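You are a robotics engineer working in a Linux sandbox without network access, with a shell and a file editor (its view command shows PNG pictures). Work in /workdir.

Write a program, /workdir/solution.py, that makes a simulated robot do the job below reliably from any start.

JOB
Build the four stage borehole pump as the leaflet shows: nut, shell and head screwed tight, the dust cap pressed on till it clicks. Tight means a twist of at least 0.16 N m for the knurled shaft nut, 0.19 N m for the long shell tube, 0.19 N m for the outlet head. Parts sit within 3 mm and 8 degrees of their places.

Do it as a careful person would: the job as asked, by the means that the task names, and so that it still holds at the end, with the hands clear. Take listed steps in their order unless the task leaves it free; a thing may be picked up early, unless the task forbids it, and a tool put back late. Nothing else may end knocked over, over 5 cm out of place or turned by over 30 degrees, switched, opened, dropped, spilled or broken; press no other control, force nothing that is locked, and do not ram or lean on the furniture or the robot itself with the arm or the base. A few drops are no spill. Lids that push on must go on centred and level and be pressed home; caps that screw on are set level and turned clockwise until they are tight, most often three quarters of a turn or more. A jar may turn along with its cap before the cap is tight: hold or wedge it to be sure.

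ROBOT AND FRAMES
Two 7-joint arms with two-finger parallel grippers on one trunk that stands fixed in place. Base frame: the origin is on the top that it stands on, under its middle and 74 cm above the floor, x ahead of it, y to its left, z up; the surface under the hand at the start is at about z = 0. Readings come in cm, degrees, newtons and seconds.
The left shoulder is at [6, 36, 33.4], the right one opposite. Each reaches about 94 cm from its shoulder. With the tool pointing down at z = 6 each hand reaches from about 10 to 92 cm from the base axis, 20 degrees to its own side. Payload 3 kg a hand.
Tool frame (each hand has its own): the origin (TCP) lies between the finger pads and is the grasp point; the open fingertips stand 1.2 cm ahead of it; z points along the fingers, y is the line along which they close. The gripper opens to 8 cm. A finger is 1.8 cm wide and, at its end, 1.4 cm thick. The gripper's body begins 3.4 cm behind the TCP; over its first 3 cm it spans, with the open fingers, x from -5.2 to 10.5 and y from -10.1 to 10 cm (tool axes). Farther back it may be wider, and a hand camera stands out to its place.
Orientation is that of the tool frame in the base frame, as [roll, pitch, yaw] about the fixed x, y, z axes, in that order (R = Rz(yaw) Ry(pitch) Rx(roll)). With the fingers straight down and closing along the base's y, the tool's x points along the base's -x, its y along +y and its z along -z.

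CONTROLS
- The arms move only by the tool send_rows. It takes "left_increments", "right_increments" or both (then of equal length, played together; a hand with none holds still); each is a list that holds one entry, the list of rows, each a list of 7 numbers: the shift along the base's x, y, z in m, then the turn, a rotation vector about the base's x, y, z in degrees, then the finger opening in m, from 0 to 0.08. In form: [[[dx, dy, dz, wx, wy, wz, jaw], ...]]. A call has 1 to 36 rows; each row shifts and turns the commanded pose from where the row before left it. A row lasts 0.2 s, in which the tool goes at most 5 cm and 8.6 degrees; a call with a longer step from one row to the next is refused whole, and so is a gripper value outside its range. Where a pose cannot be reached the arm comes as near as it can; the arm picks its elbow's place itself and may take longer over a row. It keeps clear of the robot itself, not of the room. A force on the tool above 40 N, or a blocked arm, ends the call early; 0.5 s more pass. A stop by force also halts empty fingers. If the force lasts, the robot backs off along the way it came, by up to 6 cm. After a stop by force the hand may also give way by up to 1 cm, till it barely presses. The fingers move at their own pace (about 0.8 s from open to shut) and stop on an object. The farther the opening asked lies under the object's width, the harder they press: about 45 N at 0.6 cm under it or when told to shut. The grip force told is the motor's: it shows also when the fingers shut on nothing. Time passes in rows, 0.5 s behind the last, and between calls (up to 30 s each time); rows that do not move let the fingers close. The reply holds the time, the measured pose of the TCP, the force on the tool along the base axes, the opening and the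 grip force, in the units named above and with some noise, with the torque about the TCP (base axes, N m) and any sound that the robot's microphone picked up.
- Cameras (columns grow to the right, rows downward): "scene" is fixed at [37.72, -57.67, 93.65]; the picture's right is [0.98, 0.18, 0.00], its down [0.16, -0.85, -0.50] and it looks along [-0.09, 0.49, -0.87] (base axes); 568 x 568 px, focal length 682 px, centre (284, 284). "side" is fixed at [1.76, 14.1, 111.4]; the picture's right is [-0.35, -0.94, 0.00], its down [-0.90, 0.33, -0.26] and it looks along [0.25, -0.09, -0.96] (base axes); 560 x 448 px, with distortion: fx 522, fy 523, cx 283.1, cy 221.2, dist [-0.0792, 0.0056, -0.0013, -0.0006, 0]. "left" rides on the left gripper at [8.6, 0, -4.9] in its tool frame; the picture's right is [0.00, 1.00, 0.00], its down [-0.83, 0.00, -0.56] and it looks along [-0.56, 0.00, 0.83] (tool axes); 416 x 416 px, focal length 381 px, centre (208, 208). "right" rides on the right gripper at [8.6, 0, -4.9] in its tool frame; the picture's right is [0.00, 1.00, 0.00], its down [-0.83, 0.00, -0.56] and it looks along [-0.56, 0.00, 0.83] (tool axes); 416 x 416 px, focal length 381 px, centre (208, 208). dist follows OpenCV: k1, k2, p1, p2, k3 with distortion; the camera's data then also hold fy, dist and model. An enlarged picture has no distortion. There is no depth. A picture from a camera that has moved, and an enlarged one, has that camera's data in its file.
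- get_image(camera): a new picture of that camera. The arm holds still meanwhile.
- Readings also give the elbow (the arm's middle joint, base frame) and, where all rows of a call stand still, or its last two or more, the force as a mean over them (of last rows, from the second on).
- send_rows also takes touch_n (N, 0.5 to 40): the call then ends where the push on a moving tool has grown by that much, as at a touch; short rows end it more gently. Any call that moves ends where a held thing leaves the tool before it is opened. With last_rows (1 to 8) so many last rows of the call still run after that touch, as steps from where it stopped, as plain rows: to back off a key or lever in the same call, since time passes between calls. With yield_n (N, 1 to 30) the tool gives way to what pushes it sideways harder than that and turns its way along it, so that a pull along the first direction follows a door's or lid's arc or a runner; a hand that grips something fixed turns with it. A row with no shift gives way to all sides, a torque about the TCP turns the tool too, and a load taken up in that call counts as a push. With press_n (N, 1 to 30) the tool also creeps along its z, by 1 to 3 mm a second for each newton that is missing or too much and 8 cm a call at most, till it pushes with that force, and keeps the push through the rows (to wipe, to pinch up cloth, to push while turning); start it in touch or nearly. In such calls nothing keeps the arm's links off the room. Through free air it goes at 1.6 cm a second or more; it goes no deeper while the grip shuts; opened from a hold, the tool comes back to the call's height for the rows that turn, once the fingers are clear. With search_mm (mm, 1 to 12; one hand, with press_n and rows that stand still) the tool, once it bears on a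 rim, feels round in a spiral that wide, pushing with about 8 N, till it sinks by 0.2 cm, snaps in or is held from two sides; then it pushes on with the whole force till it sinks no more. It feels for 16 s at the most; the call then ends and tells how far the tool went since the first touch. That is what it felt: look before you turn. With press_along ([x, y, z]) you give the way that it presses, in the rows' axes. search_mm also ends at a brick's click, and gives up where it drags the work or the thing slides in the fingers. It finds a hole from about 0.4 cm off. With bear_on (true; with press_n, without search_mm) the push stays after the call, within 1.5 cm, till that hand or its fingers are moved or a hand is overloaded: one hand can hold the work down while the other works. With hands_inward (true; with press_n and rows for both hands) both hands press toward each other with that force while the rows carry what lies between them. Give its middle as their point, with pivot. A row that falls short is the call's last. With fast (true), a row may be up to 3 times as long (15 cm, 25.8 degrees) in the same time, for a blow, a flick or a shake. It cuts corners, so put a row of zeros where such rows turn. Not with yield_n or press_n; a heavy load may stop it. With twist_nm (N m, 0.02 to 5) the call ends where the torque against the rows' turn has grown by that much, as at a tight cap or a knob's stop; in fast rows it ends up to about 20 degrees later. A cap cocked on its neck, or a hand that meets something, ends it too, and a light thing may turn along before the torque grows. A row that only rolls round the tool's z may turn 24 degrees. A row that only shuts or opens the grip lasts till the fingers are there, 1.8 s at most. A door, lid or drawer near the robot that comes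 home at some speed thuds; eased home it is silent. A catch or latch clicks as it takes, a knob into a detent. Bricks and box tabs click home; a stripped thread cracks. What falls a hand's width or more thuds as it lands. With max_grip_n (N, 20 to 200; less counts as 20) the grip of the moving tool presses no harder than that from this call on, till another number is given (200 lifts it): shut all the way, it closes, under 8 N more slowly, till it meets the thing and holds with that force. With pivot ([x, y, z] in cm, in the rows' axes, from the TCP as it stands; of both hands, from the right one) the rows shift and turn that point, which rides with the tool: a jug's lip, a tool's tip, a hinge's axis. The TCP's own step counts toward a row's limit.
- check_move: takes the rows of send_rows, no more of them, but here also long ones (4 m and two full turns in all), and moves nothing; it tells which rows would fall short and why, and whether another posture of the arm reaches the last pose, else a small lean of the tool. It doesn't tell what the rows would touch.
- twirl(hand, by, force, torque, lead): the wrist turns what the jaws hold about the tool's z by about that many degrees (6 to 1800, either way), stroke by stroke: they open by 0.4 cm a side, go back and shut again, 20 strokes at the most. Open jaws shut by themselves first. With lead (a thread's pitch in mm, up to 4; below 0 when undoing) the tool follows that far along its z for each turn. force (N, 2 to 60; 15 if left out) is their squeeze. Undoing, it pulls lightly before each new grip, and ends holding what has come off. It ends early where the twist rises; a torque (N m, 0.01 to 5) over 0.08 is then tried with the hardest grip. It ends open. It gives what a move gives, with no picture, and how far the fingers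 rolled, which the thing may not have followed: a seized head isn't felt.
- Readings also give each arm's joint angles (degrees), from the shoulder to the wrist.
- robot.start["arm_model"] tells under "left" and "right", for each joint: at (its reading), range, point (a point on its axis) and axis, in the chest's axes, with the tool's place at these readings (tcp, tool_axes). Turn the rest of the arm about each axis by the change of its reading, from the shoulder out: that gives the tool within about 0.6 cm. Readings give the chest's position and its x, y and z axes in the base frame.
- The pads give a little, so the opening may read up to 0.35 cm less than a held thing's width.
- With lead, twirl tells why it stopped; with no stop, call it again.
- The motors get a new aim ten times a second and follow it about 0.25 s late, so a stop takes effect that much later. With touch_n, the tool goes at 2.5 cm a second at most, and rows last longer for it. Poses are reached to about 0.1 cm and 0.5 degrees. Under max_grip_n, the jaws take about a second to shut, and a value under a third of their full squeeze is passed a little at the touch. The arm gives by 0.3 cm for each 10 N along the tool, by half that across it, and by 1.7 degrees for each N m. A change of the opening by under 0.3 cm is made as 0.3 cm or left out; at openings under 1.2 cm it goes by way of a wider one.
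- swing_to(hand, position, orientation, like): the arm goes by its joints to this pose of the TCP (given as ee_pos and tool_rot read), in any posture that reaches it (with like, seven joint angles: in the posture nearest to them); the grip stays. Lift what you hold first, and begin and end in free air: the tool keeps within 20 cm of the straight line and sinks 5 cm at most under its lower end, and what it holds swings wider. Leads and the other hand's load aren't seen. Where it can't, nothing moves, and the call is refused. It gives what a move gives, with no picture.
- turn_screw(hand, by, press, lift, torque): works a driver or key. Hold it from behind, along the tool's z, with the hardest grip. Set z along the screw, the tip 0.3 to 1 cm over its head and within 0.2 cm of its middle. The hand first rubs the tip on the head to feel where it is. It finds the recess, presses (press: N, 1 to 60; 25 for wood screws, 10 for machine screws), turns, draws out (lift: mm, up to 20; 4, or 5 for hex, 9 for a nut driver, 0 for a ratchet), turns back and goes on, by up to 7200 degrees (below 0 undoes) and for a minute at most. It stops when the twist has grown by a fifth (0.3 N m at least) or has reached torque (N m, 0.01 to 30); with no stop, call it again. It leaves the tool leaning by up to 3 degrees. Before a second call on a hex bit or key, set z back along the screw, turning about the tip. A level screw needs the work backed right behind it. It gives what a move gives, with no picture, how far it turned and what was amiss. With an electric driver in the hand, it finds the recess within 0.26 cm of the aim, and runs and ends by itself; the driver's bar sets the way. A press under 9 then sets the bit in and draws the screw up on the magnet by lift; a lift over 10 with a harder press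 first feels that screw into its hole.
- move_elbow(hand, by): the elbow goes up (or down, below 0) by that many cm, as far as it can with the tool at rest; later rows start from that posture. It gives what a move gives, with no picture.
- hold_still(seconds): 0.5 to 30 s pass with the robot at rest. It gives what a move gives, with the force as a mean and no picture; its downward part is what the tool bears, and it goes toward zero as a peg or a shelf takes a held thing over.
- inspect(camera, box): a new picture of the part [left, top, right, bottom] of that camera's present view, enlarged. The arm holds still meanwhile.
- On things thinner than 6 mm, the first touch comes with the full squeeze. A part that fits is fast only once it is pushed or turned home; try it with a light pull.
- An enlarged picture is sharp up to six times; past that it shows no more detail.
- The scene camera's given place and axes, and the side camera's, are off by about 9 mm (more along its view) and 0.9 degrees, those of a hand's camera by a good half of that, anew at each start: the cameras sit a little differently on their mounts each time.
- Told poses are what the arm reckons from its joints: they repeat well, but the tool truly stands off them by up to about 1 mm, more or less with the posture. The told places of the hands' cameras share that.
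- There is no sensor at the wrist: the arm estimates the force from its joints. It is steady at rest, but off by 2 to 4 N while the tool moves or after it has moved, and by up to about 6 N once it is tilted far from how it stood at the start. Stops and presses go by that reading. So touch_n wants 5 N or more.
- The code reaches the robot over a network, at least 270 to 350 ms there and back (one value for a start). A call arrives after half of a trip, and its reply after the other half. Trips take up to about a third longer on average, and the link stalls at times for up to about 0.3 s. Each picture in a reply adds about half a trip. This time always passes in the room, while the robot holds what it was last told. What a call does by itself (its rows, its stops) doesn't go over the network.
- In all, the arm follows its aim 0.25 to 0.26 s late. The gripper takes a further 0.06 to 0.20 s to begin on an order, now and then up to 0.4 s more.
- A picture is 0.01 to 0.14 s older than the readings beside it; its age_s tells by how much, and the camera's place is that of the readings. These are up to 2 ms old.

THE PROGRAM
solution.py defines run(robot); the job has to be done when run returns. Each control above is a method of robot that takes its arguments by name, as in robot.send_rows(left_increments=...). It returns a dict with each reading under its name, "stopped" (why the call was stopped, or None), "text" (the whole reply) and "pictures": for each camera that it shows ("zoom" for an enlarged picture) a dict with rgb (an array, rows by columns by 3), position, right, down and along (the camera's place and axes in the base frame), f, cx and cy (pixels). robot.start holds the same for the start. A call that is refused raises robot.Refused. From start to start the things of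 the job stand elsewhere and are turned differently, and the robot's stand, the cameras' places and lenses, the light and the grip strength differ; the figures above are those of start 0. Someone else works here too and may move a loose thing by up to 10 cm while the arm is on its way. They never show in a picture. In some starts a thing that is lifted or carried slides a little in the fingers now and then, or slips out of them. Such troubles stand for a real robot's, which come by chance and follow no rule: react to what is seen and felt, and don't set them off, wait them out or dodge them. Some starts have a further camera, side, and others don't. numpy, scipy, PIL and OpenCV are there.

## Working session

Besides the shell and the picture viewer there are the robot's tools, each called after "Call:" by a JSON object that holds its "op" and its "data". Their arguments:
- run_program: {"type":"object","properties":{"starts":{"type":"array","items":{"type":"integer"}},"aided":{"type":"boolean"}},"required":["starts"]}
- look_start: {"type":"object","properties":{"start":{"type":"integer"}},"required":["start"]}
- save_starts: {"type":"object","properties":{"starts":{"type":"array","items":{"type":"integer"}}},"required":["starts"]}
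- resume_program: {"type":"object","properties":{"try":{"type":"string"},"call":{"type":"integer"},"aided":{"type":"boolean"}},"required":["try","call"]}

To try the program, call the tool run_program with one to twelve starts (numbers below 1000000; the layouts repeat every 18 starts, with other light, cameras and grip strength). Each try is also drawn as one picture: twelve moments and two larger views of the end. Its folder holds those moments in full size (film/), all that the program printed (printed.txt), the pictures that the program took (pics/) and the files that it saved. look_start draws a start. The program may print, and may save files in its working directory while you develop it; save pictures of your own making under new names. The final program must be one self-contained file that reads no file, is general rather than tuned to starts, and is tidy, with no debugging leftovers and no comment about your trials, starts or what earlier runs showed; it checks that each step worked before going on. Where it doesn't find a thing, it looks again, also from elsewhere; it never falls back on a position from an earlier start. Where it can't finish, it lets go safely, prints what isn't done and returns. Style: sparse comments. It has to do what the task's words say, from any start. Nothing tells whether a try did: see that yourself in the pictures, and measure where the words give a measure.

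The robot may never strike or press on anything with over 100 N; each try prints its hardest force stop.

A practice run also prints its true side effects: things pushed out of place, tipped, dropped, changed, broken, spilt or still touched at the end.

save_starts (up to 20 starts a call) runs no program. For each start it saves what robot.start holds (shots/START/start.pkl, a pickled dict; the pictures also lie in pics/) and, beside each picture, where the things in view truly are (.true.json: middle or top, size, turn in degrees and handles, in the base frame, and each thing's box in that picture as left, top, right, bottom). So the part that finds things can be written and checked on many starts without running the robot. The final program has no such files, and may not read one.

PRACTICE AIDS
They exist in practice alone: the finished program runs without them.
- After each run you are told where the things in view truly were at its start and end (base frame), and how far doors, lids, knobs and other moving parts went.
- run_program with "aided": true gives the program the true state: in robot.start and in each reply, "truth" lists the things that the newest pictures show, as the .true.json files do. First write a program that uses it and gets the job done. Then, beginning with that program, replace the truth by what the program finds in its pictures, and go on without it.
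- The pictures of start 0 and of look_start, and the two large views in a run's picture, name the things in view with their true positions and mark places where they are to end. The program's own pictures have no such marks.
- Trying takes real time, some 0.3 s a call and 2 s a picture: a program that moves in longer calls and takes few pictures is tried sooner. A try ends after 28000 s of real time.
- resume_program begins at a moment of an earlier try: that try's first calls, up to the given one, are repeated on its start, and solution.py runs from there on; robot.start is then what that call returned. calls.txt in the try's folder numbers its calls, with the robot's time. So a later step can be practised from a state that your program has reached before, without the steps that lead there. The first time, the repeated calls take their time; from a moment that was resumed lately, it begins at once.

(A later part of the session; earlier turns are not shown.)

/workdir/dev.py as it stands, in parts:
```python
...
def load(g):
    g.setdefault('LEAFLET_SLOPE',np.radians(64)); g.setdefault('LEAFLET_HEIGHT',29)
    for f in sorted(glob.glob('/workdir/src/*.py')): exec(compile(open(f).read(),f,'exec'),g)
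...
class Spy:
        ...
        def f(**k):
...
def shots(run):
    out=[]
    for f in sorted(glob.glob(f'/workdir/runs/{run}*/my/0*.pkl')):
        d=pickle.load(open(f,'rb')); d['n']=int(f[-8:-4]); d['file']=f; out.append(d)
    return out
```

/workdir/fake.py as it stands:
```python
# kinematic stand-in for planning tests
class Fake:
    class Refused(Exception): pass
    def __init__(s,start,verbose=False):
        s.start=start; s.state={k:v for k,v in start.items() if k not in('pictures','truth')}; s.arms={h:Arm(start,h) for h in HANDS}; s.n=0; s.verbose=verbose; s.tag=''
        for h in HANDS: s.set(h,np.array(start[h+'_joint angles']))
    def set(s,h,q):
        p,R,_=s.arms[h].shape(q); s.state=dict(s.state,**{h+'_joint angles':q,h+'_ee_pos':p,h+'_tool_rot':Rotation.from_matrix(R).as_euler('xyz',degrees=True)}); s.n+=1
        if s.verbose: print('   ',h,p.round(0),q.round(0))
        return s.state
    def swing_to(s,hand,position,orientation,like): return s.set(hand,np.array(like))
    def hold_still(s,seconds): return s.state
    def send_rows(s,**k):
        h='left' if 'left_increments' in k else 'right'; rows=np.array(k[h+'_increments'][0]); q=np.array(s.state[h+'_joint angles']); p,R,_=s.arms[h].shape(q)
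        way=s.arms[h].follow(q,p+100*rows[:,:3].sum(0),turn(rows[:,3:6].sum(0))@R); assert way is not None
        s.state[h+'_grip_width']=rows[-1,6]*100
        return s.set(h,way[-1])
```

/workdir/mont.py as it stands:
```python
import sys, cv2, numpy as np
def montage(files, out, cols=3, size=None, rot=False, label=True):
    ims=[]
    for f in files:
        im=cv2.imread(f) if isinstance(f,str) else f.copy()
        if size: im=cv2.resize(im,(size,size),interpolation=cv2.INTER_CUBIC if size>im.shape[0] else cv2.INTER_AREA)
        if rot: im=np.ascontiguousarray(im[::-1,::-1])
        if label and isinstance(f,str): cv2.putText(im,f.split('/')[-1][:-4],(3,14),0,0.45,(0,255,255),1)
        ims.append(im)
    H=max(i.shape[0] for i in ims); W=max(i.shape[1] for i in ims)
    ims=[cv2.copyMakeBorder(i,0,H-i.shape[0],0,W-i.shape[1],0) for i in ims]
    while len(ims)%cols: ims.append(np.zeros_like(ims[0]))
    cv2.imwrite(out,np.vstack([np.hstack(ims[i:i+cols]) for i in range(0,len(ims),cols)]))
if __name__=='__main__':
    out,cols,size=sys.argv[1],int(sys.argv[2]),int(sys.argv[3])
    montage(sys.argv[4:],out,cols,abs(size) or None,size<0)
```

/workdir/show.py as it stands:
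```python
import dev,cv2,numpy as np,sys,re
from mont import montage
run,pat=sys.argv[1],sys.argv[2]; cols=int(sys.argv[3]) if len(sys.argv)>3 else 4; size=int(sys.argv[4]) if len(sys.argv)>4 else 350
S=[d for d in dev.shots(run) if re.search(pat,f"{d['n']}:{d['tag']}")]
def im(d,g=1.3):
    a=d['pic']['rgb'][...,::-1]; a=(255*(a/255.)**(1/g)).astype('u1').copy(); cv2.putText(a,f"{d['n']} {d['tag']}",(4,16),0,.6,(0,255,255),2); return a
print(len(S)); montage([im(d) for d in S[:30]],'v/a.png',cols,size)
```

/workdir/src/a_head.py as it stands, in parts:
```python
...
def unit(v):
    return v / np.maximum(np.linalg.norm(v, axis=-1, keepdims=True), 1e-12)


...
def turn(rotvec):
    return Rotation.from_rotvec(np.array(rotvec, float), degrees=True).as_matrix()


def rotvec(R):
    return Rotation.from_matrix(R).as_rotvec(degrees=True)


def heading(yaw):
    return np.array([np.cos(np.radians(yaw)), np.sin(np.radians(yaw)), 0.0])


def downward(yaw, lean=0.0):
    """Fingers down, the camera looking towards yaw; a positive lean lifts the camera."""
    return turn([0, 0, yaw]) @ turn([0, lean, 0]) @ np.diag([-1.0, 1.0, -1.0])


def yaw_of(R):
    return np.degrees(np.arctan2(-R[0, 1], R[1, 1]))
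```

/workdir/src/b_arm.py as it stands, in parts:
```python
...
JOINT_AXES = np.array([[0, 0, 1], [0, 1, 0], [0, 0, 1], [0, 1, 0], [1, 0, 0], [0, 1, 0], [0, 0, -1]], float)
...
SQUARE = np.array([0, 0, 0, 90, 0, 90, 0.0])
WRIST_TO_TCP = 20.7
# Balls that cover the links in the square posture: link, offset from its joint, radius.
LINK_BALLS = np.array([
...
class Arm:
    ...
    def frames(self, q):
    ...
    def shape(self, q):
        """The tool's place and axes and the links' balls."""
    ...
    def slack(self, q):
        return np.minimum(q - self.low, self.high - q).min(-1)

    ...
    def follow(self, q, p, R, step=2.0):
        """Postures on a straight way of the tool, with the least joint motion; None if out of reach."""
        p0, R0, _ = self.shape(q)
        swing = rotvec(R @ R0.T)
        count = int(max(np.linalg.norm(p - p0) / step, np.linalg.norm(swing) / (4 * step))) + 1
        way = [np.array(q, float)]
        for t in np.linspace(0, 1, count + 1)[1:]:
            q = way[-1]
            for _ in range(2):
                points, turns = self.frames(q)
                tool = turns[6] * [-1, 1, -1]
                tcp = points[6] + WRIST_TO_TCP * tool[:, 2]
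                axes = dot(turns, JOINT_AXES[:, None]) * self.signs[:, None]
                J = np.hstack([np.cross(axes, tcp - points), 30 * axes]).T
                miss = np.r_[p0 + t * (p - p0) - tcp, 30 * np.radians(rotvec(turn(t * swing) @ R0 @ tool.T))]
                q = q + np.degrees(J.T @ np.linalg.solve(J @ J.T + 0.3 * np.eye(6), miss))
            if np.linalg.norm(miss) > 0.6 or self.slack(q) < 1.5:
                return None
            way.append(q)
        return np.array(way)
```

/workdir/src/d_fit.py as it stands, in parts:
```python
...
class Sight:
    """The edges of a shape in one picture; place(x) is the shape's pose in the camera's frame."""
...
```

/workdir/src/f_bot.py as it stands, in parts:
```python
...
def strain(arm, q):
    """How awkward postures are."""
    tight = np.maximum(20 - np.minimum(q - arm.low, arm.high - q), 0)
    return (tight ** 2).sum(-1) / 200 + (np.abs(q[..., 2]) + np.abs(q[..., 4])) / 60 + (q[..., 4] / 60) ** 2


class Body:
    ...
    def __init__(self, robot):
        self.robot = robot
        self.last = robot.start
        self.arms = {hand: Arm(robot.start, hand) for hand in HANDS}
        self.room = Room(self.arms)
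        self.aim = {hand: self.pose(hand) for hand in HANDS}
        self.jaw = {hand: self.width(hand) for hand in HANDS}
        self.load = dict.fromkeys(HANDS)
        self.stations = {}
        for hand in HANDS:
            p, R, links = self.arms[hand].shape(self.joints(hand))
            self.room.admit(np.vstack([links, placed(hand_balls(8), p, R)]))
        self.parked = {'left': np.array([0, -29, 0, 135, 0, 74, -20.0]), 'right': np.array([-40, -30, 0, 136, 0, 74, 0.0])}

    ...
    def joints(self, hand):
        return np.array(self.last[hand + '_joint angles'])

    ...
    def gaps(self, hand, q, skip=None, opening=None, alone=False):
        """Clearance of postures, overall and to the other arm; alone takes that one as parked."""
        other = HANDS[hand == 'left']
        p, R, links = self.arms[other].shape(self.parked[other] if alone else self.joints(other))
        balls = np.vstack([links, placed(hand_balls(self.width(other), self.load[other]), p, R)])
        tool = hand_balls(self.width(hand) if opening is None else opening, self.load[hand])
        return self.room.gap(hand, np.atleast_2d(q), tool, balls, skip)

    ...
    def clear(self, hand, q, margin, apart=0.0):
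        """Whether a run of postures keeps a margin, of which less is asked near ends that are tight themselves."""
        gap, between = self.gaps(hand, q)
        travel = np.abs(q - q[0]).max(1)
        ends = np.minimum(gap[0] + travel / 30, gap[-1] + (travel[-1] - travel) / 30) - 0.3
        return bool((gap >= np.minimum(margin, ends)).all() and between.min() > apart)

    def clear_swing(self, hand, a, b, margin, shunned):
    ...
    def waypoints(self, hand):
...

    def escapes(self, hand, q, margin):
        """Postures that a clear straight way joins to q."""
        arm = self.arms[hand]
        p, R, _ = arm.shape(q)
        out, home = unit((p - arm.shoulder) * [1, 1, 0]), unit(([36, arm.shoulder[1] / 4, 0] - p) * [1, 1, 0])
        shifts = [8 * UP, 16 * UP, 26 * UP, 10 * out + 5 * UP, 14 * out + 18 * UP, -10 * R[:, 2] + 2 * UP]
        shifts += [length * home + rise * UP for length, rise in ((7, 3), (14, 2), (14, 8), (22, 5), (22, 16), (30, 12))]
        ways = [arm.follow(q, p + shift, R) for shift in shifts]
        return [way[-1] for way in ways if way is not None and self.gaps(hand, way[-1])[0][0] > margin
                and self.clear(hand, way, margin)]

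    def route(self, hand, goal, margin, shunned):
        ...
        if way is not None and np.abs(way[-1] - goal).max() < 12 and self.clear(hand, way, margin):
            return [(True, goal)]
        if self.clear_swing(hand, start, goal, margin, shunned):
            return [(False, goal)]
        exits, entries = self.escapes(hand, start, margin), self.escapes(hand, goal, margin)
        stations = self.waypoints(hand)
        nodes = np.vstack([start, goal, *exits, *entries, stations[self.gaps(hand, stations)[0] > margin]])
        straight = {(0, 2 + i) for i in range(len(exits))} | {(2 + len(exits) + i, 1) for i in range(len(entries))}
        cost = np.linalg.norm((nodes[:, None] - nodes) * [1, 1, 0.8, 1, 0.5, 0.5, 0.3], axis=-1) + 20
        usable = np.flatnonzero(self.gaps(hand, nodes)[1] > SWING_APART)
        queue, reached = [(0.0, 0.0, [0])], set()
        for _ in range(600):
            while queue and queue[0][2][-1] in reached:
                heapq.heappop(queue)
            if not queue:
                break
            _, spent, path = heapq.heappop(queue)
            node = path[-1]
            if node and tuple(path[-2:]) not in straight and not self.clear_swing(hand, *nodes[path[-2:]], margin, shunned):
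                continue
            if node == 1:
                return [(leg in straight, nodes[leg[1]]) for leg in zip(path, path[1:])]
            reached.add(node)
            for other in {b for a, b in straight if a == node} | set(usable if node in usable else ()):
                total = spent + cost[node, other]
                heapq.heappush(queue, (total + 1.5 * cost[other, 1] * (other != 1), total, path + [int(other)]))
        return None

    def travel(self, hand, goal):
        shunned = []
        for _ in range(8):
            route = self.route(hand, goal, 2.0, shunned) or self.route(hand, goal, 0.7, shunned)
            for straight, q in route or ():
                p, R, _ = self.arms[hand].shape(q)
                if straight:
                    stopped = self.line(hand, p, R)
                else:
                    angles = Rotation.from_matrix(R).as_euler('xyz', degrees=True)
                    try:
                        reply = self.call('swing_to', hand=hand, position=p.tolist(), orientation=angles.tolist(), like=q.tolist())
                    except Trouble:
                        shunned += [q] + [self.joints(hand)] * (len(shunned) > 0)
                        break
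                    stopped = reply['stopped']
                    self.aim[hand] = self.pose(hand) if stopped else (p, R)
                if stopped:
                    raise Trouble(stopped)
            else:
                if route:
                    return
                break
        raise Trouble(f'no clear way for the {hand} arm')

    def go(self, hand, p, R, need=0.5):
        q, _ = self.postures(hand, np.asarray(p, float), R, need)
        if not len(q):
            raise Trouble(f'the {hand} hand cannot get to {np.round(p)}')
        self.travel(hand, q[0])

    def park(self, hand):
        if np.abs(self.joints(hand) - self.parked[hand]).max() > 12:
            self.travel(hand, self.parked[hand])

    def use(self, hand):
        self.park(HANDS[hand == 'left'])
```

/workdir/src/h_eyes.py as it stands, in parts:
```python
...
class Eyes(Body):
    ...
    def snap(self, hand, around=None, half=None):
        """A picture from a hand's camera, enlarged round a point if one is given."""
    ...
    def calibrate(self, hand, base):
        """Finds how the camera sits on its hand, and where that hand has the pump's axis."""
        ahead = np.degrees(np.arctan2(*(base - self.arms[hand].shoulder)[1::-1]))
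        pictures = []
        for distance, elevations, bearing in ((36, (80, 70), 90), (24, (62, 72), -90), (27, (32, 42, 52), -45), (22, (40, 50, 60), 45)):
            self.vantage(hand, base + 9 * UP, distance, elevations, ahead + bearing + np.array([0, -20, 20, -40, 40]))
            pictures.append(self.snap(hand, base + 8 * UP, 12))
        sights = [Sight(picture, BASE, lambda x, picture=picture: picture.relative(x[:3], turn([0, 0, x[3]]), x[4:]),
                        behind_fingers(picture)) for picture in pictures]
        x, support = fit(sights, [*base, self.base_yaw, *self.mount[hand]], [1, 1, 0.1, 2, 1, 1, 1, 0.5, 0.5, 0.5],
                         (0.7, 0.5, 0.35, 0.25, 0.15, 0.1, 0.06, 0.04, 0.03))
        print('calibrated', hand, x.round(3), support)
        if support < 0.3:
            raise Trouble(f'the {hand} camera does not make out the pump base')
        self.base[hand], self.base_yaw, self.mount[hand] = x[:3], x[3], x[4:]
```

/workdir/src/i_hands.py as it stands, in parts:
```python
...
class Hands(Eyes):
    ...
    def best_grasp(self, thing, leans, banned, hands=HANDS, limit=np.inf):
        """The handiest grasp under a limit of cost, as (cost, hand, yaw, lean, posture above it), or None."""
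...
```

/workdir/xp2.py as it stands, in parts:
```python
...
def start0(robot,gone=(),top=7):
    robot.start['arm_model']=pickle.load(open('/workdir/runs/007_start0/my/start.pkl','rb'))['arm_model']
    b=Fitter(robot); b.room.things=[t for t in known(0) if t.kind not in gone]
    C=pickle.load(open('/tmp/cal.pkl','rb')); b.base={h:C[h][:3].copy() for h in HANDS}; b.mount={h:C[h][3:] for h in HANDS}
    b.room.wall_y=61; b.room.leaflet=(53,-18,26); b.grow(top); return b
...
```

View /workdir/v/a.png

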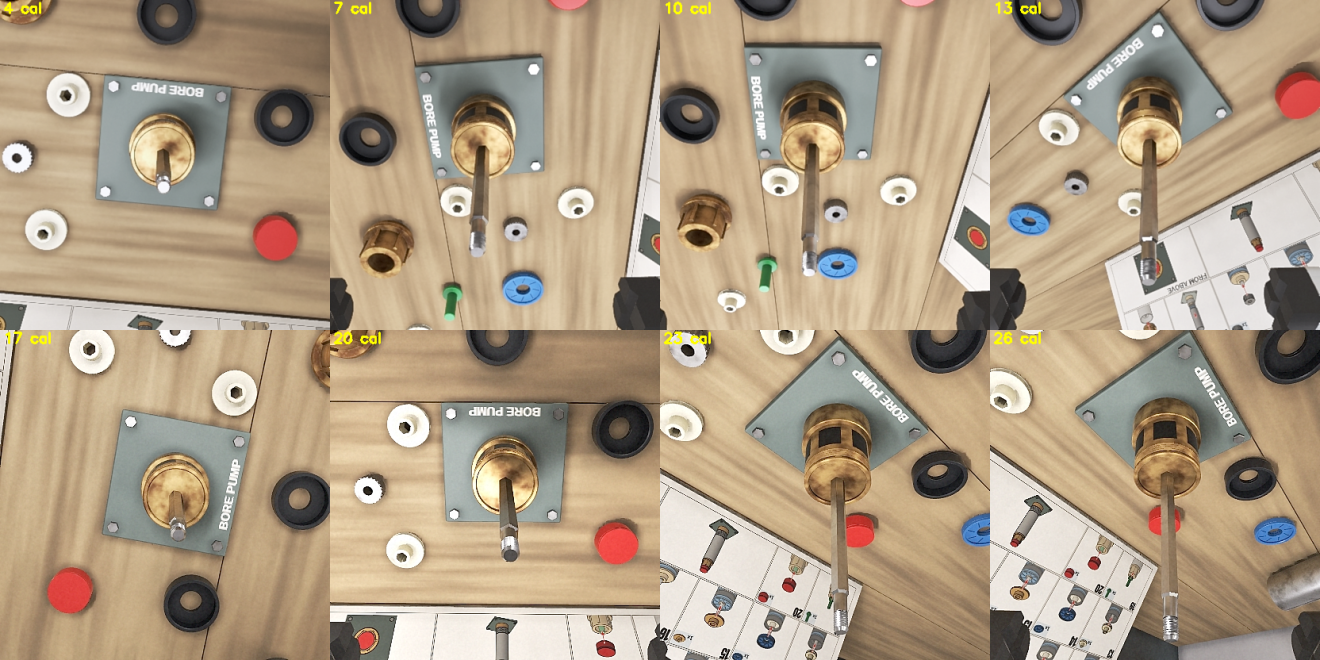

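```bash
cd /workdir; cat > /tmp/t.py <<'E'
import dev,time; dev.load(globals()); exec(open('xp2.py').read()); exec(open('fake.py').read())
st=pickle.load(open(f'shots/0/start.pkl','rb')); f=Fake(st,True); b=start0(f)
d=dev.shots('018')[-1]['r']
for h in HANDS: b.last=f.set(h,np.array(d[h+'_joint angles']))
b.last['right_grip_width']=7.2
t=[t for t in b.room.things if t.kind=='sleeve'][0]
g=b.best_grasp(t,DEEP,()); print(g); h=g[1]; q=g[4]
print(b.gaps(h,q),b.gaps(h,b.joints(h)))
for m in (2,.7):
  E=b.escapes(h,q,m); print(m,len(E),[b.gaps(h,e)[1].round(1) for e in E],len(b.escapes(h,b.joints(h),m)))
  S=b.waypoints(h); print(len(S),sum(b.clear_swing(h,s,q,m,[]) for s in S),sum(b.clear_swing(h,s,b.joints(h),m,[]) for s in S),[sum(b.clear_swing(h,s,e,m,[]) for s in S) for e in E])
E
python3 - < /tmp/t.py
```

```text
    left [54. 29. 45.] [  4. -14.   3. 116.   1.  77.   8.]
    right [ 52. -20.  40.] [ 12. -14.   6. 123.   2.  70.  18.]
    left [46. 36. 42.] [  0. -29.  -0. 135.  -0.  74. -20.]
    right [35. -2. 21.] [ 42. -11.   9. 157.   8.  18. -12.]
(np.float64(0.5437453641084028), 'right', 50, 45, array([ 61.08,  74.84,  12.12,  34.02,   1.68, 114.24,  19.01]))
(array([3.95]), array([7.79])) (array([3.8]), array([27.26]))
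2 0 [] 12
132 0 81 []
0.7 0 [] 12
132 0 81 []
```

```bash
cd /workdir; cat >> /tmp/t.py <<'E'
arm=b.arms[h]; p,R,_=arm.shape(q); print(p,R[:,2],arm.low,arm.high)
for sh in (8*UP,-10*R[:,2]+2*UP,np.array([3,-6,3.])):
    w=arm.follow(q,p+sh,R); print(sh,None if w is None else (w[-1],b.gaps(h,w)))
E
python3 - < /tmp/t.py | tail -5
```

```text
132 0 81 []
[28.64 24.22  9.01] [-0.45 -0.54 -0.71] [-164.  -99. -164.    6. -164.  -33. -209.] [164.  99. 164. 174. 164. 179. 119.]
[0. 0. 8.] (array([ 60.72,  68.7 ,  12.78,  33.7 ,   2.48, 120.59,  20.54]), (array([3.95, 4.5 , 3.28, 2.16, 1.18, 0.37]), array([7.79, 6.5 , 5.28, 4.16, 3.18, 2.37])))
[4.52 5.36 9.13] None
[ 3. -6.  3.] None
```

```bash
cd /workdir; python3 - <<'E'
def sub(f,a,b):
    s=open(f).read(); assert a in s,(f,a); open(f,'w').write(s.replace(a,b))
sub('src/b_arm.py','''            for _ in range(2):
                points, turns = self.frames(q)
                tool = turns[6] * [-1, 1, -1]
                tcp = points[6] + WRIST_TO_TCP * tool[:, 2]
                axes = dot(turns, JOINT_AXES[:, None]) * self.signs[:, None]
                J = np.hstack([np.cross(axes, tcp - points), 30 * axes]).T
                miss = np.r_[p0 + t * (p - p0) - tcp, 30 * np.radians(rotvec(turn(t * swing) @ R0 @ tool.T))]
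                q = q + np.degrees(J.T @ np.linalg.solve(J @ J.T + 0.3 * np.eye(6), miss))
            if np.linalg.norm(miss) > 0.6 or self.slack(q) < 1.5:
                return None
''','''            for _ in range(4):
                points, turns = self.frames(q)
                tool = turns[6] * [-1, 1, -1]
                tcp = points[6] + WRIST_TO_TCP * tool[:, 2]
                axes = dot(turns, JOINT_AXES[:, None]) * self.signs[:, None]
                J = np.hstack([np.cross(axes, tcp - points), 30 * axes]).T
                miss = np.r_[p0 + t * (p - p0) - tcp, 30 * np.radians(rotvec(turn(t * swing) @ R0 @ tool.T))]
                q = q + np.degrees(J.T @ np.linalg.solve(J @ J.T + 0.3 * np.eye(6), miss))
                if np.linalg.norm(miss) < 0.5:
                    break
            if np.linalg.norm(miss) > 0.5 or self.slack(q) < 1.5 or q[3] < STRAIGHT_ELBOW + 4:
                return None
''')
sub('src/b_arm.py','WRIST_TO_TCP = 20.7\n','WRIST_TO_TCP, STRAIGHT_ELBOW = 20.7, 26.8\n')
sub('src/f_bot.py','''    return (tight ** 2).sum(-1) / 200 + (np.abs(q[..., 2]) + np.abs(q[..., 4])) / 60 + (q[..., 4] / 60) ** 2''',
'''    stretch = np.maximum(STRAIGHT_ELBOW + 30 - q[..., 3], 0)
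    return ((tight ** 2).sum(-1) + stretch ** 2) / 200 + (np.abs(q[..., 2]) + np.abs(q[..., 4])) / 60 + (q[..., 4] / 60) ** 2''')
sub('src/f_bot.py',"[0, -29, 0, 135, 0, 74, -20.0]","[0, -32, 0, 115, 0, 90, -20.0]")
s=open('src/f_bot.py').read()
a=s.index("    def escapes("); e=s.index("        cost = np.linalg.norm((nodes[:, None] - nodes)")
s=s[:a]+'''    def escapes(self, hand, q, margin, tries):
        """A tree of clear straight ways from q, as postures and the index of each one's parent."""
        arm, chance = self.arms[hand], np.random.default_rng(tries)
        p, R, _ = arm.shape(q)
        out, home = unit((p - arm.shoulder) * [1, 1, 0]), unit(([36, arm.shoulder[1] / 4, 0] - p) * [1, 1, 0])
        shifts = [8 * UP, 16 * UP, 26 * UP, 10 * out + 5 * UP, 14 * out + 18 * UP, -10 * R[:, 2] + 2 * UP, -12 * out + 8 * UP]
        shifts += [length * home + rise * UP for length, rise in ((7, 3), (14, 2), (14, 8), (22, 5), (22, 16), (30, 12))]
        nodes, parents, scores = [q], [None], [0.0]
        for i in range(len(shifts) + tries):
            if i < len(shifts):
                parent, shift, swing = 0, shifts[i], np.zeros(3)
            else:
                parent = int(np.argmax(scores + chance.normal(0, 4, len(scores))))
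                shift, swing = chance.normal(0, 7, 3) + 3 * UP, chance.normal(0, 1, 3) * [8, 8, 20]
            p, R, _ = arm.shape(nodes[parent])
            way = arm.follow(nodes[parent], p + shift, turn(swing) @ R)
            if way is not None and self.clear(hand, way, margin):
                gap, apart = self.gaps(hand, way[-1])
                if gap[0] > margin:
                    nodes.append(way[-1])
                    parents.append(parent)
                    scores.append(min(gap[0], 6) + min(apart[0], 14) - strain(arm, way[-1]))
        return nodes, parents

    def route(self, hand, goal, margin, tries, shunned):
        """Legs (straight or not, posture) to the goal, by a lazy search over waypoints; None if there is no way."""
        arm, start = self.arms[hand], self.joints(hand)
        way = arm.follow(start, *arm.shape(goal)[:2]) if np.abs(goal - start).max() < 45 else None
        if way is not None and np.abs(way[-1] - goal).max() < 12 and self.clear(hand, way, margin):
            return [(True, goal)]
        if self.clear_swing(hand, start, goal, margin, shunned):
            return [(False, goal)]
        (exits, after), (entries, before) = (self.escapes(hand, q, margin, tries) for q in (start, goal))
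        stations, end = self.waypoints(hand), len(exits)
        nodes = np.vstack([*exits, *entries, stations[self.gaps(hand, stations)[0] > margin]])
        straight = {(a, b) for b, a in enumerate(after) if b} | {(end + a, end + b) for a, b in enumerate(before) if a}
'''+s[e:]
s=s.replace("if node == 1:","if node == end:").replace("1.5 * cost[other, 1] * (other != 1)","1.5 * cost[other, end] * (other != end)")
s=s.replace("route = self.route(hand, goal, 2.0, shunned) or self.route(hand, goal, 0.7, shunned)",
"""routes = (self.route(hand, goal, *effort, shunned) for effort in ((2.0, 0), (2.0, 40), (0.7, 0), (0.7, 120)))
            route = next(filter(None, routes), None)""")
open('src/f_bot.py','w').write(s)

s=open('src/h_eyes.py').read()
a=s.index("        ahead = np.degrees("); e=s.index("        sights = [Sight(picture, BASE")
s=s[:a]+'''        ahead = np.degrees(np.arctan2(*(base - self.arms[hand].shoulder)[1::-1]))
        outward = -np.sign(ahead)
        pictures = []
        self.use(hand)
        for yaw, lean, height, back in ((90, 0, 3.5, 0), (0, 25, 16, 0), (-90, 0, 3.5, 0), (-20, -22, 3, 10)):
            R = downward(ahead + outward * yaw, lean)
            self.go(hand, base + (SHAFT_TOP + height) * UP - back * heading(yaw_of(R)), R)
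            pictures.append(self.snap(hand, base + 9 * UP, 13))
'''+s[e:]
open('src/h_eyes.py','w').write(s)
E
cat > /tmp/t.py <<'E'
import dev,time; dev.load(globals()); exec(open('xp2.py').read()); exec(open('fake.py').read())
st=pickle.load(open(f'shots/0/start.pkl','rb')); f=Fake(st,True); b=start0(f)
p,R,L=b.arms['left'].shape(b.parked['left']); print(p,L[:,:3].min(0),L[:,:3].max(0))
b.park('left'); b.last['right_grip_width']=7.2
t=[t for t in b.room.things if t.kind=='sleeve'][0]
t0=time.time(); g=b.best_grasp(t,DEEP,()); print(g,time.time()-t0); h=g[1]; q=g[4]
b.use(h); b.travel(h,q); print(time.time()-t0)
b.park('left'); b.park('right'); print(time.time()-t0)
b.travel('right',np.array([ 61.08,  74.84,  12.12,  34.02,   1.68, 114.24,  19.01])); print(time.time()-t0)
E
python3 - < /tmp/t.py
```

```text
    left [54. 29. 45.] [  4. -14.   3. 116.   1.  77.   8.]
    right [ 52. -20.  40.] [ 12. -14.   6. 123.   2.  70.  18.]
[44.61 35.99 57.98] [-5.99 28.99 20.41] [42.88 44.99 82.99]
    left [45. 36. 58.] [  5. -32.  -3. 115.  -2.  90. -18.]
(np.float64(0.5437453641084028), 'right', 50, 45, array([ 60.1 ,  67.01,  11.93,  46.94,   2.61, 109.65,  19.08])) 0.5748445987701416
    right [28. 23. 10.] [ 60.  67.  12.  47.   3. 110.  19.]
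0.5845367908477783
    right [ 54. -17.  40.] [  2.  -8.  19. 117.   3.  70.  -2.]
    right [ 36. -61.  42.] [-40. -30.   0. 136.   0.  74.   0.]
1.203441858291626
    right [33.  3. 25.] [ 45.  21.  10. 102.   0. 101.   5.]
    right [29. 24.  9.] [ 61.  74.  12.  35.   1. 114.  19.]
1.6570639610290527
```

Call:
{"op": "run_program", "data": {"starts": [0], "aided": true}}

```text
start 0: the program ran to its end; ended at 699 s after 406 calls; force stops 0; side effects: none; picture: runs/019_start0/film.png
truly, at the start (base frame, cm): strainer sleeve middle [25.7, 20.9, 1.4], turned -80.0 degrees; stage bowl middle [11.4, -8.1, 0.8], turned 74.0 degrees; stage impeller middle [47.3, -5.7, 0.9], turned 15.0 degrees; diffuser plate middle [19.4, 36.0, 0.5], turned 58.0 degrees; stage bowl middle [27.6, 3.3, 0.8], turned -58.0 degrees; stage impeller middle [37.9, -36.4, 0.9], turned -25.0 degrees; diffuser plate middle [36.2, 25.2, 0.5], turned 114.0 degrees; stage bowl middle [35.1, 14.2, 0.8], turned 64.0 degrees; stage impeller middle [27.2, -25.3, 0.9], turned 167.0 degrees; diffuser plate middle [3.7, -21.6, 0.5], turned -147.0 degrees; stage bowl middle [11.3, 6.8, 0.8], turned -146.0 degrees; stage impeller middle [35.0, -4.5, 0.9], turned -165.0 degrees; diffuser plate middle [41.3, -17.5, 0.5], turned -23.0 degrees; top bearing middle [14.0, 19.0, 0.7], turned 58.0 degrees; check valve middle [32.7, -17.5, 2.1], turned -96.0 degrees; knurled shaft nut middle [40.8, -8.4, 0.6], turned -108.0 degrees
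truly, at the end (base frame, cm): strainer sleeve middle [38.5, 4.0, 4.4], turned -67.0 degrees; stage bowl middle [38.5, 4.0, 12.2], turned 87.0 degrees; stage impeller middle [38.5, 4.0, 12.8], turned 28.0 degrees; diffuser plate middle [38.5, 4.0, 15.4], turned 139.0 degrees; stage bowl middle [38.5, 4.0, 14.3], turned -57.0 degrees; stage impeller middle [4.5, 20.1, 1.8], turned 112.0 degrees; diffuser plate middle [38.5, 4.0, 11.1], turned 94.0 degrees; stage bowl middle [38.5, 4.0, 10.0], turned 24.0 degrees; stage impeller middle [38.5, 4.0, 10.6], turned -152.0 degrees; diffuser plate middle [38.5, 4.0, 13.2], turned -67.0 degrees; stage bowl middle [38.8, 4.1, 7.7], turned -81.0 degrees; stage impeller middle [38.5, 4.0, 14.9], turned -150.0 degrees; diffuser plate middle [38.5, 4.0, 8.9], turned -13.0 degrees; top bearing middle [38.5, 4.0, 16.4], turned 117.0 degrees; check valve middle [32.7, -17.5, 2.1], turned -96.0 degrees; knurled shaft nut middle [40.8, -8.4, 0.6], turned -108.0 degrees
```

```bash
cd /workdir; grep -v "^  \[\|TRUE" runs/019_start0/my/log.txt | cut -c1-170
```

```text
calibrated left [38.47  3.97  0.06  0.17 -0.1   0.64  0.11  0.22  0.16 -0.54] 0.6053857041828372
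calibrated right [38.38  3.94 -0.1   0.32 -0.23 -0.28 -0.18 -0.24 -0.05  0.52] 0.6531675327063619
== sleeve [25.7 20.9  0. ] 0.54 ('right', 50, 45) [ 60.  67.  12.  47.   3. 110.  19.]
located sleeve [25.6  20.83 -0.02  0.37] 0.85
in hand sleeve [ 0.05 -0.04 -0.17  0.21  0.09 -0.  ] 0.78
lowered sleeve seat 3.0 low 6.599999999999834 at 6.591328863114587 None
== bowl [11.3  6.8  0. ] 1.09 ('right', 40, 45) [ 38.  39.  34. 114.   3.  72.  32.]
located bowl [11.23  6.73  0.03 -0.61] 0.78
in hand bowl [ 0.09 -0.05 -0.06 -0.24  0.54 -0.  ] 0.72
lowered bowl seat 6.8 low 7.599999999999849 at 7.535394821757702 None
== impeller [ 37.9 -36.4   0. ] 0.41 ('right', 0, 45) [ -1.  23.   0. 129.  -0.  73.  -0.]
located impeller [ 37.79 -36.51   0.07  63.74] 0.66
in hand impeller [-0.   -0.04  0.02 -0.33  1.73  0.56] 0.72
      >> stopped in row 6 (right hand): the force on the tool changed by as much as was asked; the commanded pose now lies on the row's line, as far along as the tool got
lowered impeller seat 7.3 low 7.3 at 7.600779680315068 stopped in row 6 (right hand): the force on the tool changed by as much as was asked; the commanded pose now lies o
      >> heard: thud, thud
== diffuser [ 41.3 -17.5   0. ] 0.83 ('right', 50, 45) [ 35.  32.  -1. 114. -11.  78.  -9.]
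located diffuser [ 41.19 -17.63   0.02  -0.56] 0.83
in hand diffuser [ 0.11 -0.05  0.    0.18 -1.17 -0.  ] 0.73
      >> stopped in row 6 (right hand): the force on the tool changed by as much as was asked; the commanded pose now lies on the row's line, as far along as the tool got
lowered diffuser seat 8.2 low 8.2 at 8.64138119792624 stopped in row 6 (right hand): the force on the tool changed by as much as was asked; the commanded pose now lies on
== bowl [35.1 14.2  0. ] 1.15 ('right', 100, 45) [ 70.  58.   1.  67. -21.  96. -24.]
located bowl [35.08 14.13  0.02 -0.47] 0.84
in hand bowl [ 0.07 -0.05 -0.11  0.1   0.75 -0.  ] 0.75
      >> stopped in row 6 (right hand): the force on the tool changed by as much as was asked; the commanded pose now lies on the row's line, as far along as the tool got
lowered bowl seat 9.0 low 9.0 at 9.37690200129402 stopped in row 6 (right hand): the force on the tool changed by as much as was asked; the commanded pose now lies on the
== impeller [ 27.2 -25.3   0. ] 0.94 ('right', 30, 45) [ 27.  14.   1. 145.  -2.  66.  -0.]
located impeller [ 27.09 -25.37   0.08  16.5 ] 0.69
in hand impeller [ 0.   -0.04  0.04 -0.13  1.98  0.15] 0.7
      >> stopped in row 12 (right hand): the force on the tool changed by as much as was asked; the commanded pose now lies on the row's line, as far along as the tool go
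lowered impeller seat 9.5 low 9.5 at 14.05743670836273 stopped in row 12 (right hand): the force on the tool changed by as much as was asked; the commanded pose now lies 
== diffuser [36.2 25.2  0. ] 0.87 ('left', 340, 45) [ 20.  24.   0. 128.  -0.  72.  -0.]
located diffuser [36.2  25.13  0.05 -1.14] 0.67
in hand diffuser [-0.04 -0.03 -0.06  0.29 -1.11 -0.  ] 0.6
      >> stopped in row 3 (left hand): the force on the tool changed by as much as was asked; the commanded pose now lies on the row's line, as far along as the tool got
lowered diffuser seat 10.399999999999999 low 10.399999999999999 at 11.60044774665359 stopped in row 3 (left hand): the force on the tool changed by as much as was asked; 
== bowl [11.4 -8.1  0. ] 0.97 ('left', 310, 45) [ 71.  36.   3. 106.  15.  80.  15.]
located bowl [11.35 -8.14  0.05 -1.24] 0.74
in hand bowl [ 0.06 -0.02 -0.05 -0.66  0.63 -0.  ] 0.66
      >> stopped in row 6 (left hand): the force on the tool changed by as much as was asked; the commanded pose now lies on the row's line, as far along as the tool got
lowered bowl seat 11.2 low 11.2 at 11.457662691024028 stopped in row 6 (left hand): the force on the tool changed by as much as was asked; the commanded pose now lies on 
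== impeller [47.3 -5.7  0. ] 0.32 ('right', 350, 0) [ 37.  18.  -0. 135.   0.  27.  46.]
located impeller [ 47.08  -5.75   0.07 -14.75] 0.7
in hand impeller [-0.16 -0.04  0.05 -0.19 -0.58  0.16] 0.52
      >> stopped in row 9 (right hand): the force on the tool changed by as much as was asked; the commanded pose now lies on the row's line, as far along as the tool got
lowered impeller seat 11.7 low 13.29999999999993 at 14.753364554978564 stopped in row 9 (right hand): the force on the tool changed by as much as was asked; the commanded
== diffuser [  3.7 -21.6   0. ] 1.79 ('left', 260, -20) [ 79.  23.  10. 138. -12.  -1.  -1.]
  REFUSED swing_to it found no way there; nothing moved {'position': [9.3, -14.7, 12.2], 'orientation': [180.0, 20.0, 80.0], 'like': [56.4, 14.8, 26.3, 147.5, -9.3, 0.2, 
      >> left hand out of reach, approached as far as the arm can: row 9 (row 9: the arm would meet the robot's body; short by 2.7 cm and 0.0 degrees)
located diffuser [  3.62 -21.63   0.05   9.96] 0.62
      >> stopped in row 1 (left hand): the arm was blocked (arm near the robot's body); the commanded pose is now the measured one
amiss blocked
== diffuser [  3.6 -21.6   0.1] 1.67 ('left', 240, -20) [ 62.  25.  27. 137.   2.   4. -37.]
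located diffuser [  3.62 -21.62   0.06   4.07] 0.65
in hand diffuser [ 0.04 -0.04 -0.03  0.01  0.05 -0.  ] 0.68
lowered diffuser seat 12.6 low 13.599999999999934 at 13.550228280486063 None
== bowl [27.6  3.3  0. ] 0.47 ('left', 20, 0) [ 57.   5.  -1. 158.   0.  18.  76.]
located bowl [27.58  3.25  0.06 -3.43] 0.76
in hand bowl [-0.08 -0.04 -0.1   0.07  0.16 -0.01] 0.6
lowered bowl seat 13.4 low 13.799999999999937 at 13.762851948394001 None
== impeller [35.  -4.5  0. ] 2.42 ('right', 70, 0) [ 46.   8.   1. 151.  -0.  21. -22.]
located impeller [34.93 -4.62  0.05 44.92] 0.74
in hand impeller [ 0.15 -0.04  0.03  0.1  -1.14  8.77] 0.64
      >> stopped in row 3 (right hand): the force on the tool changed by as much as was asked; the commanded pose now lies on the row's line, as far along as the tool got
lowered impeller seat 13.9 low 13.9 at 18.12366307932058 stopped in row 3 (right hand): the force on the tool changed by as much as was asked; the commanded pose now lies
== diffuser [19.4 36.   0. ] 4.02 ('right', 140, -27) [ 45.  51.  34.  95.   1.  32. -74.]
located diffuser [19.38 35.95 -0.04  4.17] 0.67
in hand diffuser [-0.08 -0.05 -0.06 -0.28 -0.12  0.01] 0.64
      >> stopped in row 6 (right hand): the force on the tool changed by as much as was asked; the commanded pose now lies on the row's line, as far along as the tool got
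lowered diffuser seat 14.8 low 14.8 at 15.040148180539788 stopped in row 6 (right hand): the force on the tool changed by as much as was asked; the commanded pose now lie
== bearing [14. 19.  0.] 1.15 ('right', 340, 20) [ 36.  29.  39. 128.   4.  28.  88.]
located bearing [13.84 18.9  -0.   -1.13] 0.74
in hand bearing [ 0.09 -0.06 -0.16 -0.04 -4.77 -0.02] 0.71
      >> stopped in row 6 (right hand): the force on the tool changed by as much as was asked; the commanded pose now lies on the row's line, as far along as the tool got
lowered bearing seat 15.600000000000001 low 15.600000000000001 at 16.09896646489269 stopped in row 6 (right hand): the force on the tool changed by as much as was asked; 
```

```bash
cd /workdir; grep -n "TRUE\|^lowered" runs/019_start0/my/log.txt | cut -c1-90 | head -34; grep -n "heard" -B7 -A5 runs/019_start0/my/log.txt | cut -c1-200; python3 show.py 019 after 5 300
```

```text
53:lowered sleeve seat 3.0 low 6.599999999999834 at 6.591328863114587 None
58:    TRUE strainer sleeve [38.5, 4.0, 4.4] -67.0 0
84:lowered bowl seat 6.8 low 7.599999999999849 at 7.535394821757702 None
89:    TRUE strainer sleeve [38.5, 4.0, 4.4] -67.0 0
90:    TRUE stage bowl [38.5, 4.0, 7.6] -124.0 0
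120:lowered impeller seat 7.3 low 7.3 at 7.600779680315068 stopped in row 6 (right hand): 
126:    TRUE strainer sleeve [38.5, 4.0, 4.4] -67.0 0
127:    TRUE stage bowl [38.8, 4.1, 7.7] -81.0 4
156:lowered diffuser seat 8.2 low 8.2 at 8.64138119792624 stopped in row 6 (right hand): t
161:    TRUE strainer sleeve [38.5, 4.0, 4.4] -67.0 0
162:    TRUE stage bowl [38.8, 4.1, 7.7] -81.0 4
163:    TRUE diffuser plate [38.5, 4.0, 8.9] -13.0 1
189:lowered bowl seat 9.0 low 9.0 at 9.37690200129402 stopped in row 6 (right hand): the f
194:    TRUE strainer sleeve [38.5, 4.0, 4.4] -67.0 0
195:    TRUE stage bowl [38.5, 4.0, 10.0] 24.0 1
196:    TRUE stage bowl [38.8, 4.1, 7.7] -81.0 4
197:    TRUE diffuser plate [38.5, 4.0, 8.9] -13.0 1
222:lowered impeller seat 9.5 low 9.5 at 14.05743670836273 stopped in row 12 (right hand):
227:    TRUE strainer sleeve [38.5, 4.0, 4.4] -67.0 0
228:    TRUE stage bowl [38.5, 4.0, 10.0] 24.0 1
229:    TRUE stage impeller [38.5, 4.0, 10.6] -150.0 1
230:    TRUE stage bowl [38.8, 4.1, 7.7] -81.0 4
231:    TRUE diffuser plate [38.5, 4.0, 8.9] -13.0 1
254:lowered diffuser seat 10.399999999999999 low 10.399999999999999 at 11.60044774665359 s
259:    TRUE strainer sleeve [38.5, 4.0, 4.4] -67.0 0
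260:    TRUE diffuser plate [38.5, 4.0, 11.1] 94.0 1
261:    TRUE stage bowl [38.5, 4.0, 10.0] 24.0 1
262:    TRUE stage impeller [38.5, 4.0, 10.6] -151.0 1
263:    TRUE stage bowl [38.8, 4.1, 7.7] -81.0 4
264:    TRUE diffuser plate [38.5, 4.0, 8.9] -13.0 1
291:lowered bowl seat 11.2 low 11.2 at 11.457662691024028 stopped in row 6 (left hand): th
296:    TRUE strainer sleeve [38.5, 4.0, 4.4] -67.0 0
297:    TRUE stage bowl [38.5, 4.0, 12.2] 87.0 1
298:    TRUE diffuser plate [38.5, 4.0, 11.1] 94.0 1
116-  [100] 176.6 send_rows r n1 d[0.04, -0.06, 0.04] w[0.0, 0.0, -0.3] j0.0  -> [38.7, 4.22, 21.0] [-179.6, -43.3, -124.5] F[-0.4, -1.3, -1.5] Tz0.25 w1.44 45.1
117-  [101] 181.7 send_rows r n21 d[0.0, 0.0, -10.3] w[0.0, 0.0, 0.0] j0.0 {'touch_n': 7} -> [38.66, 4.21, 10.72] [-179.6, -43.3, -124.5] F[0.8, -0.7, -0.1] Tz0.27 w1.44 44.8
118-  [102] 184.0 send_rows r n6 d[0.0, 0.0, -1.2] w[0.0, 0.0, 0.0] j0.0 {'touch_n': 6} -> [38.67, 4.23, 9.75] [-179.6, -43.3, -124.5] F[0.6, -2.0, -0.2] Tz0.35 w1.44 44.7
119-      >> stopped in row 6 (right hand): the force on the tool changed by as much as was asked; the commanded pose now lies on the row's line, as far along as the tool got
120-lowered impeller seat 7.3 low 7.3 at 7.600779680315068 stopped in row 6 (right hand): the force on the tool changed by as much as was asked; the commanded pose now lies on the row's line, as far a
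121-  [103] 185.3 send_rows r n1 d[0.0, 0.0, 0.0] w[0.0, 0.0, 0.0] j2.9  -> [39.01, 4.11, 9.96] [-179.3, -43.2, -124.8] F[6.2, -5.4, 4.2] Tz0.32 w2.89 0.0
122-  [104] 187.3 send_rows r n5 d[-0.14, 0.0, 13.21] w[0.0, 0.0, 0.0] j2.9  -> [38.53, 4.27, 22.98] [-179.6, -43.2, -124.5] F[0.1, -1.0, -0.2] Tz0.23 w2.94 0.1
123:      >> heard: thud, thud
124-  [105] 188.7 hold_still r  {'seconds': 0.5} -> [38.55, 4.27, 22.97] [-179.6, -43.3, -124.5] F[0.1, -0.9, -0.2] Tz0.23 w2.94 0.0
125-  [106] inspect right after_impeller
126-    TRUE strainer sleeve [38.5, 4.0, 4.4] -67.0 0
127-    TRUE stage bowl [38.8, 4.1, 7.7] -81.0 4
128-== diffuser [ 41.3 -17.5   0. ] 0.83 ('right', 50, 45) [ 35.  32.  -1. 114. -11.  78.  -9.]
14
```

View /workdir/v/a.png

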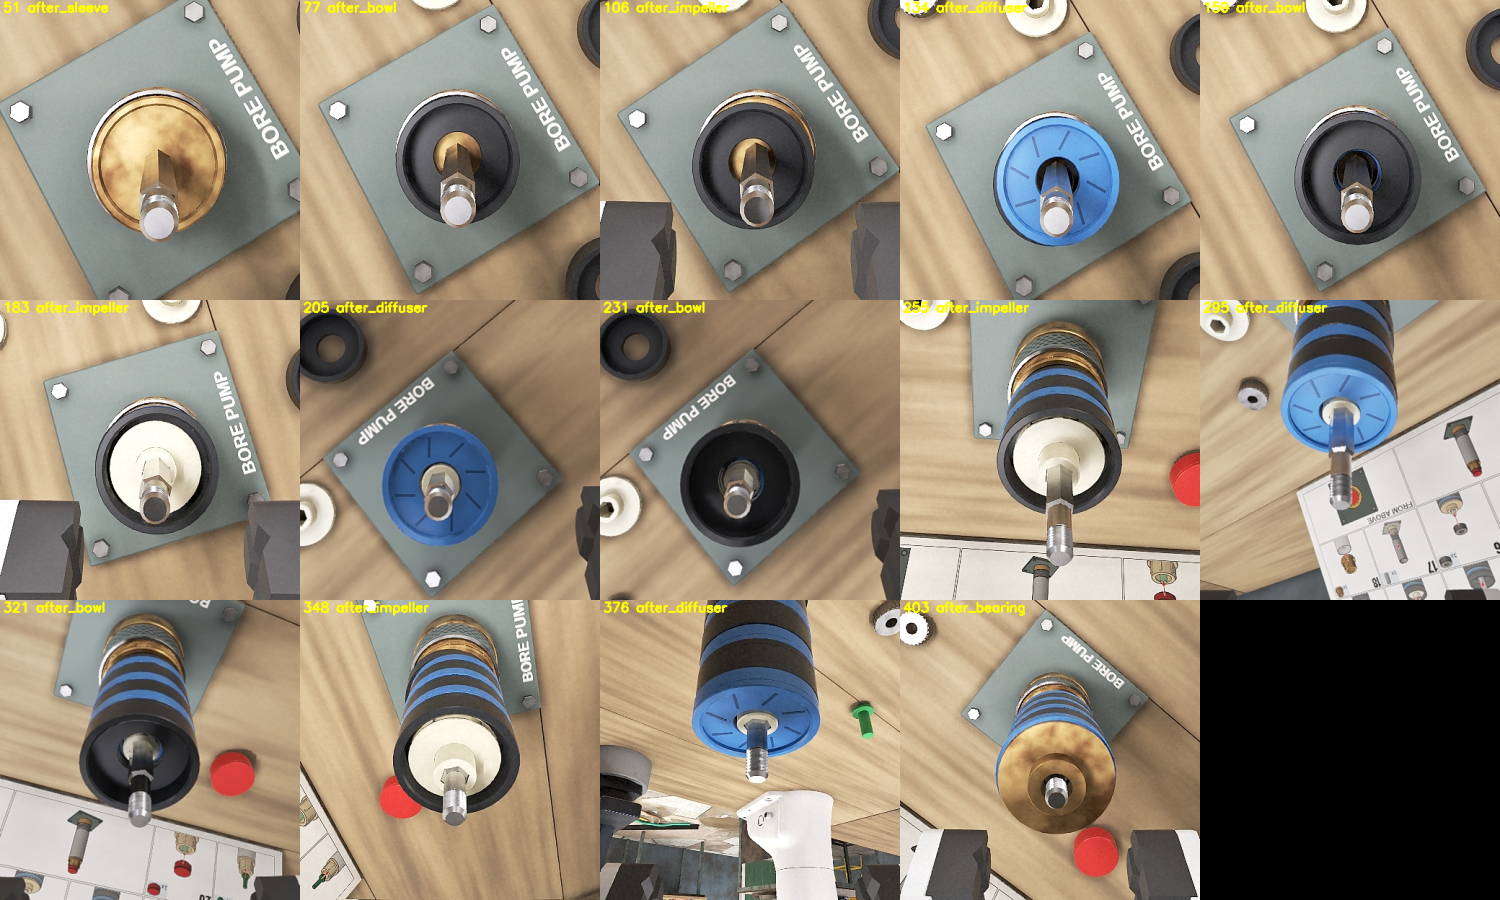

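```bash
cd /workdir; grep -n "inspect\|get_image" runs/019_start0/my/log.txt | grep " impeller" | cut -c1-60; python3 show.py 019 ':impeller' 4 400
```

```text
96:  [82] inspect right impeller
111:  [96] get_image right impeller
203:  [164] inspect right impeller
214:  [174] get_image right impeller
308:  [236] inspect right impeller
319:  [246] get_image right impeller
444:  [326] inspect right impeller
458:  [339] get_image right impeller
8
```

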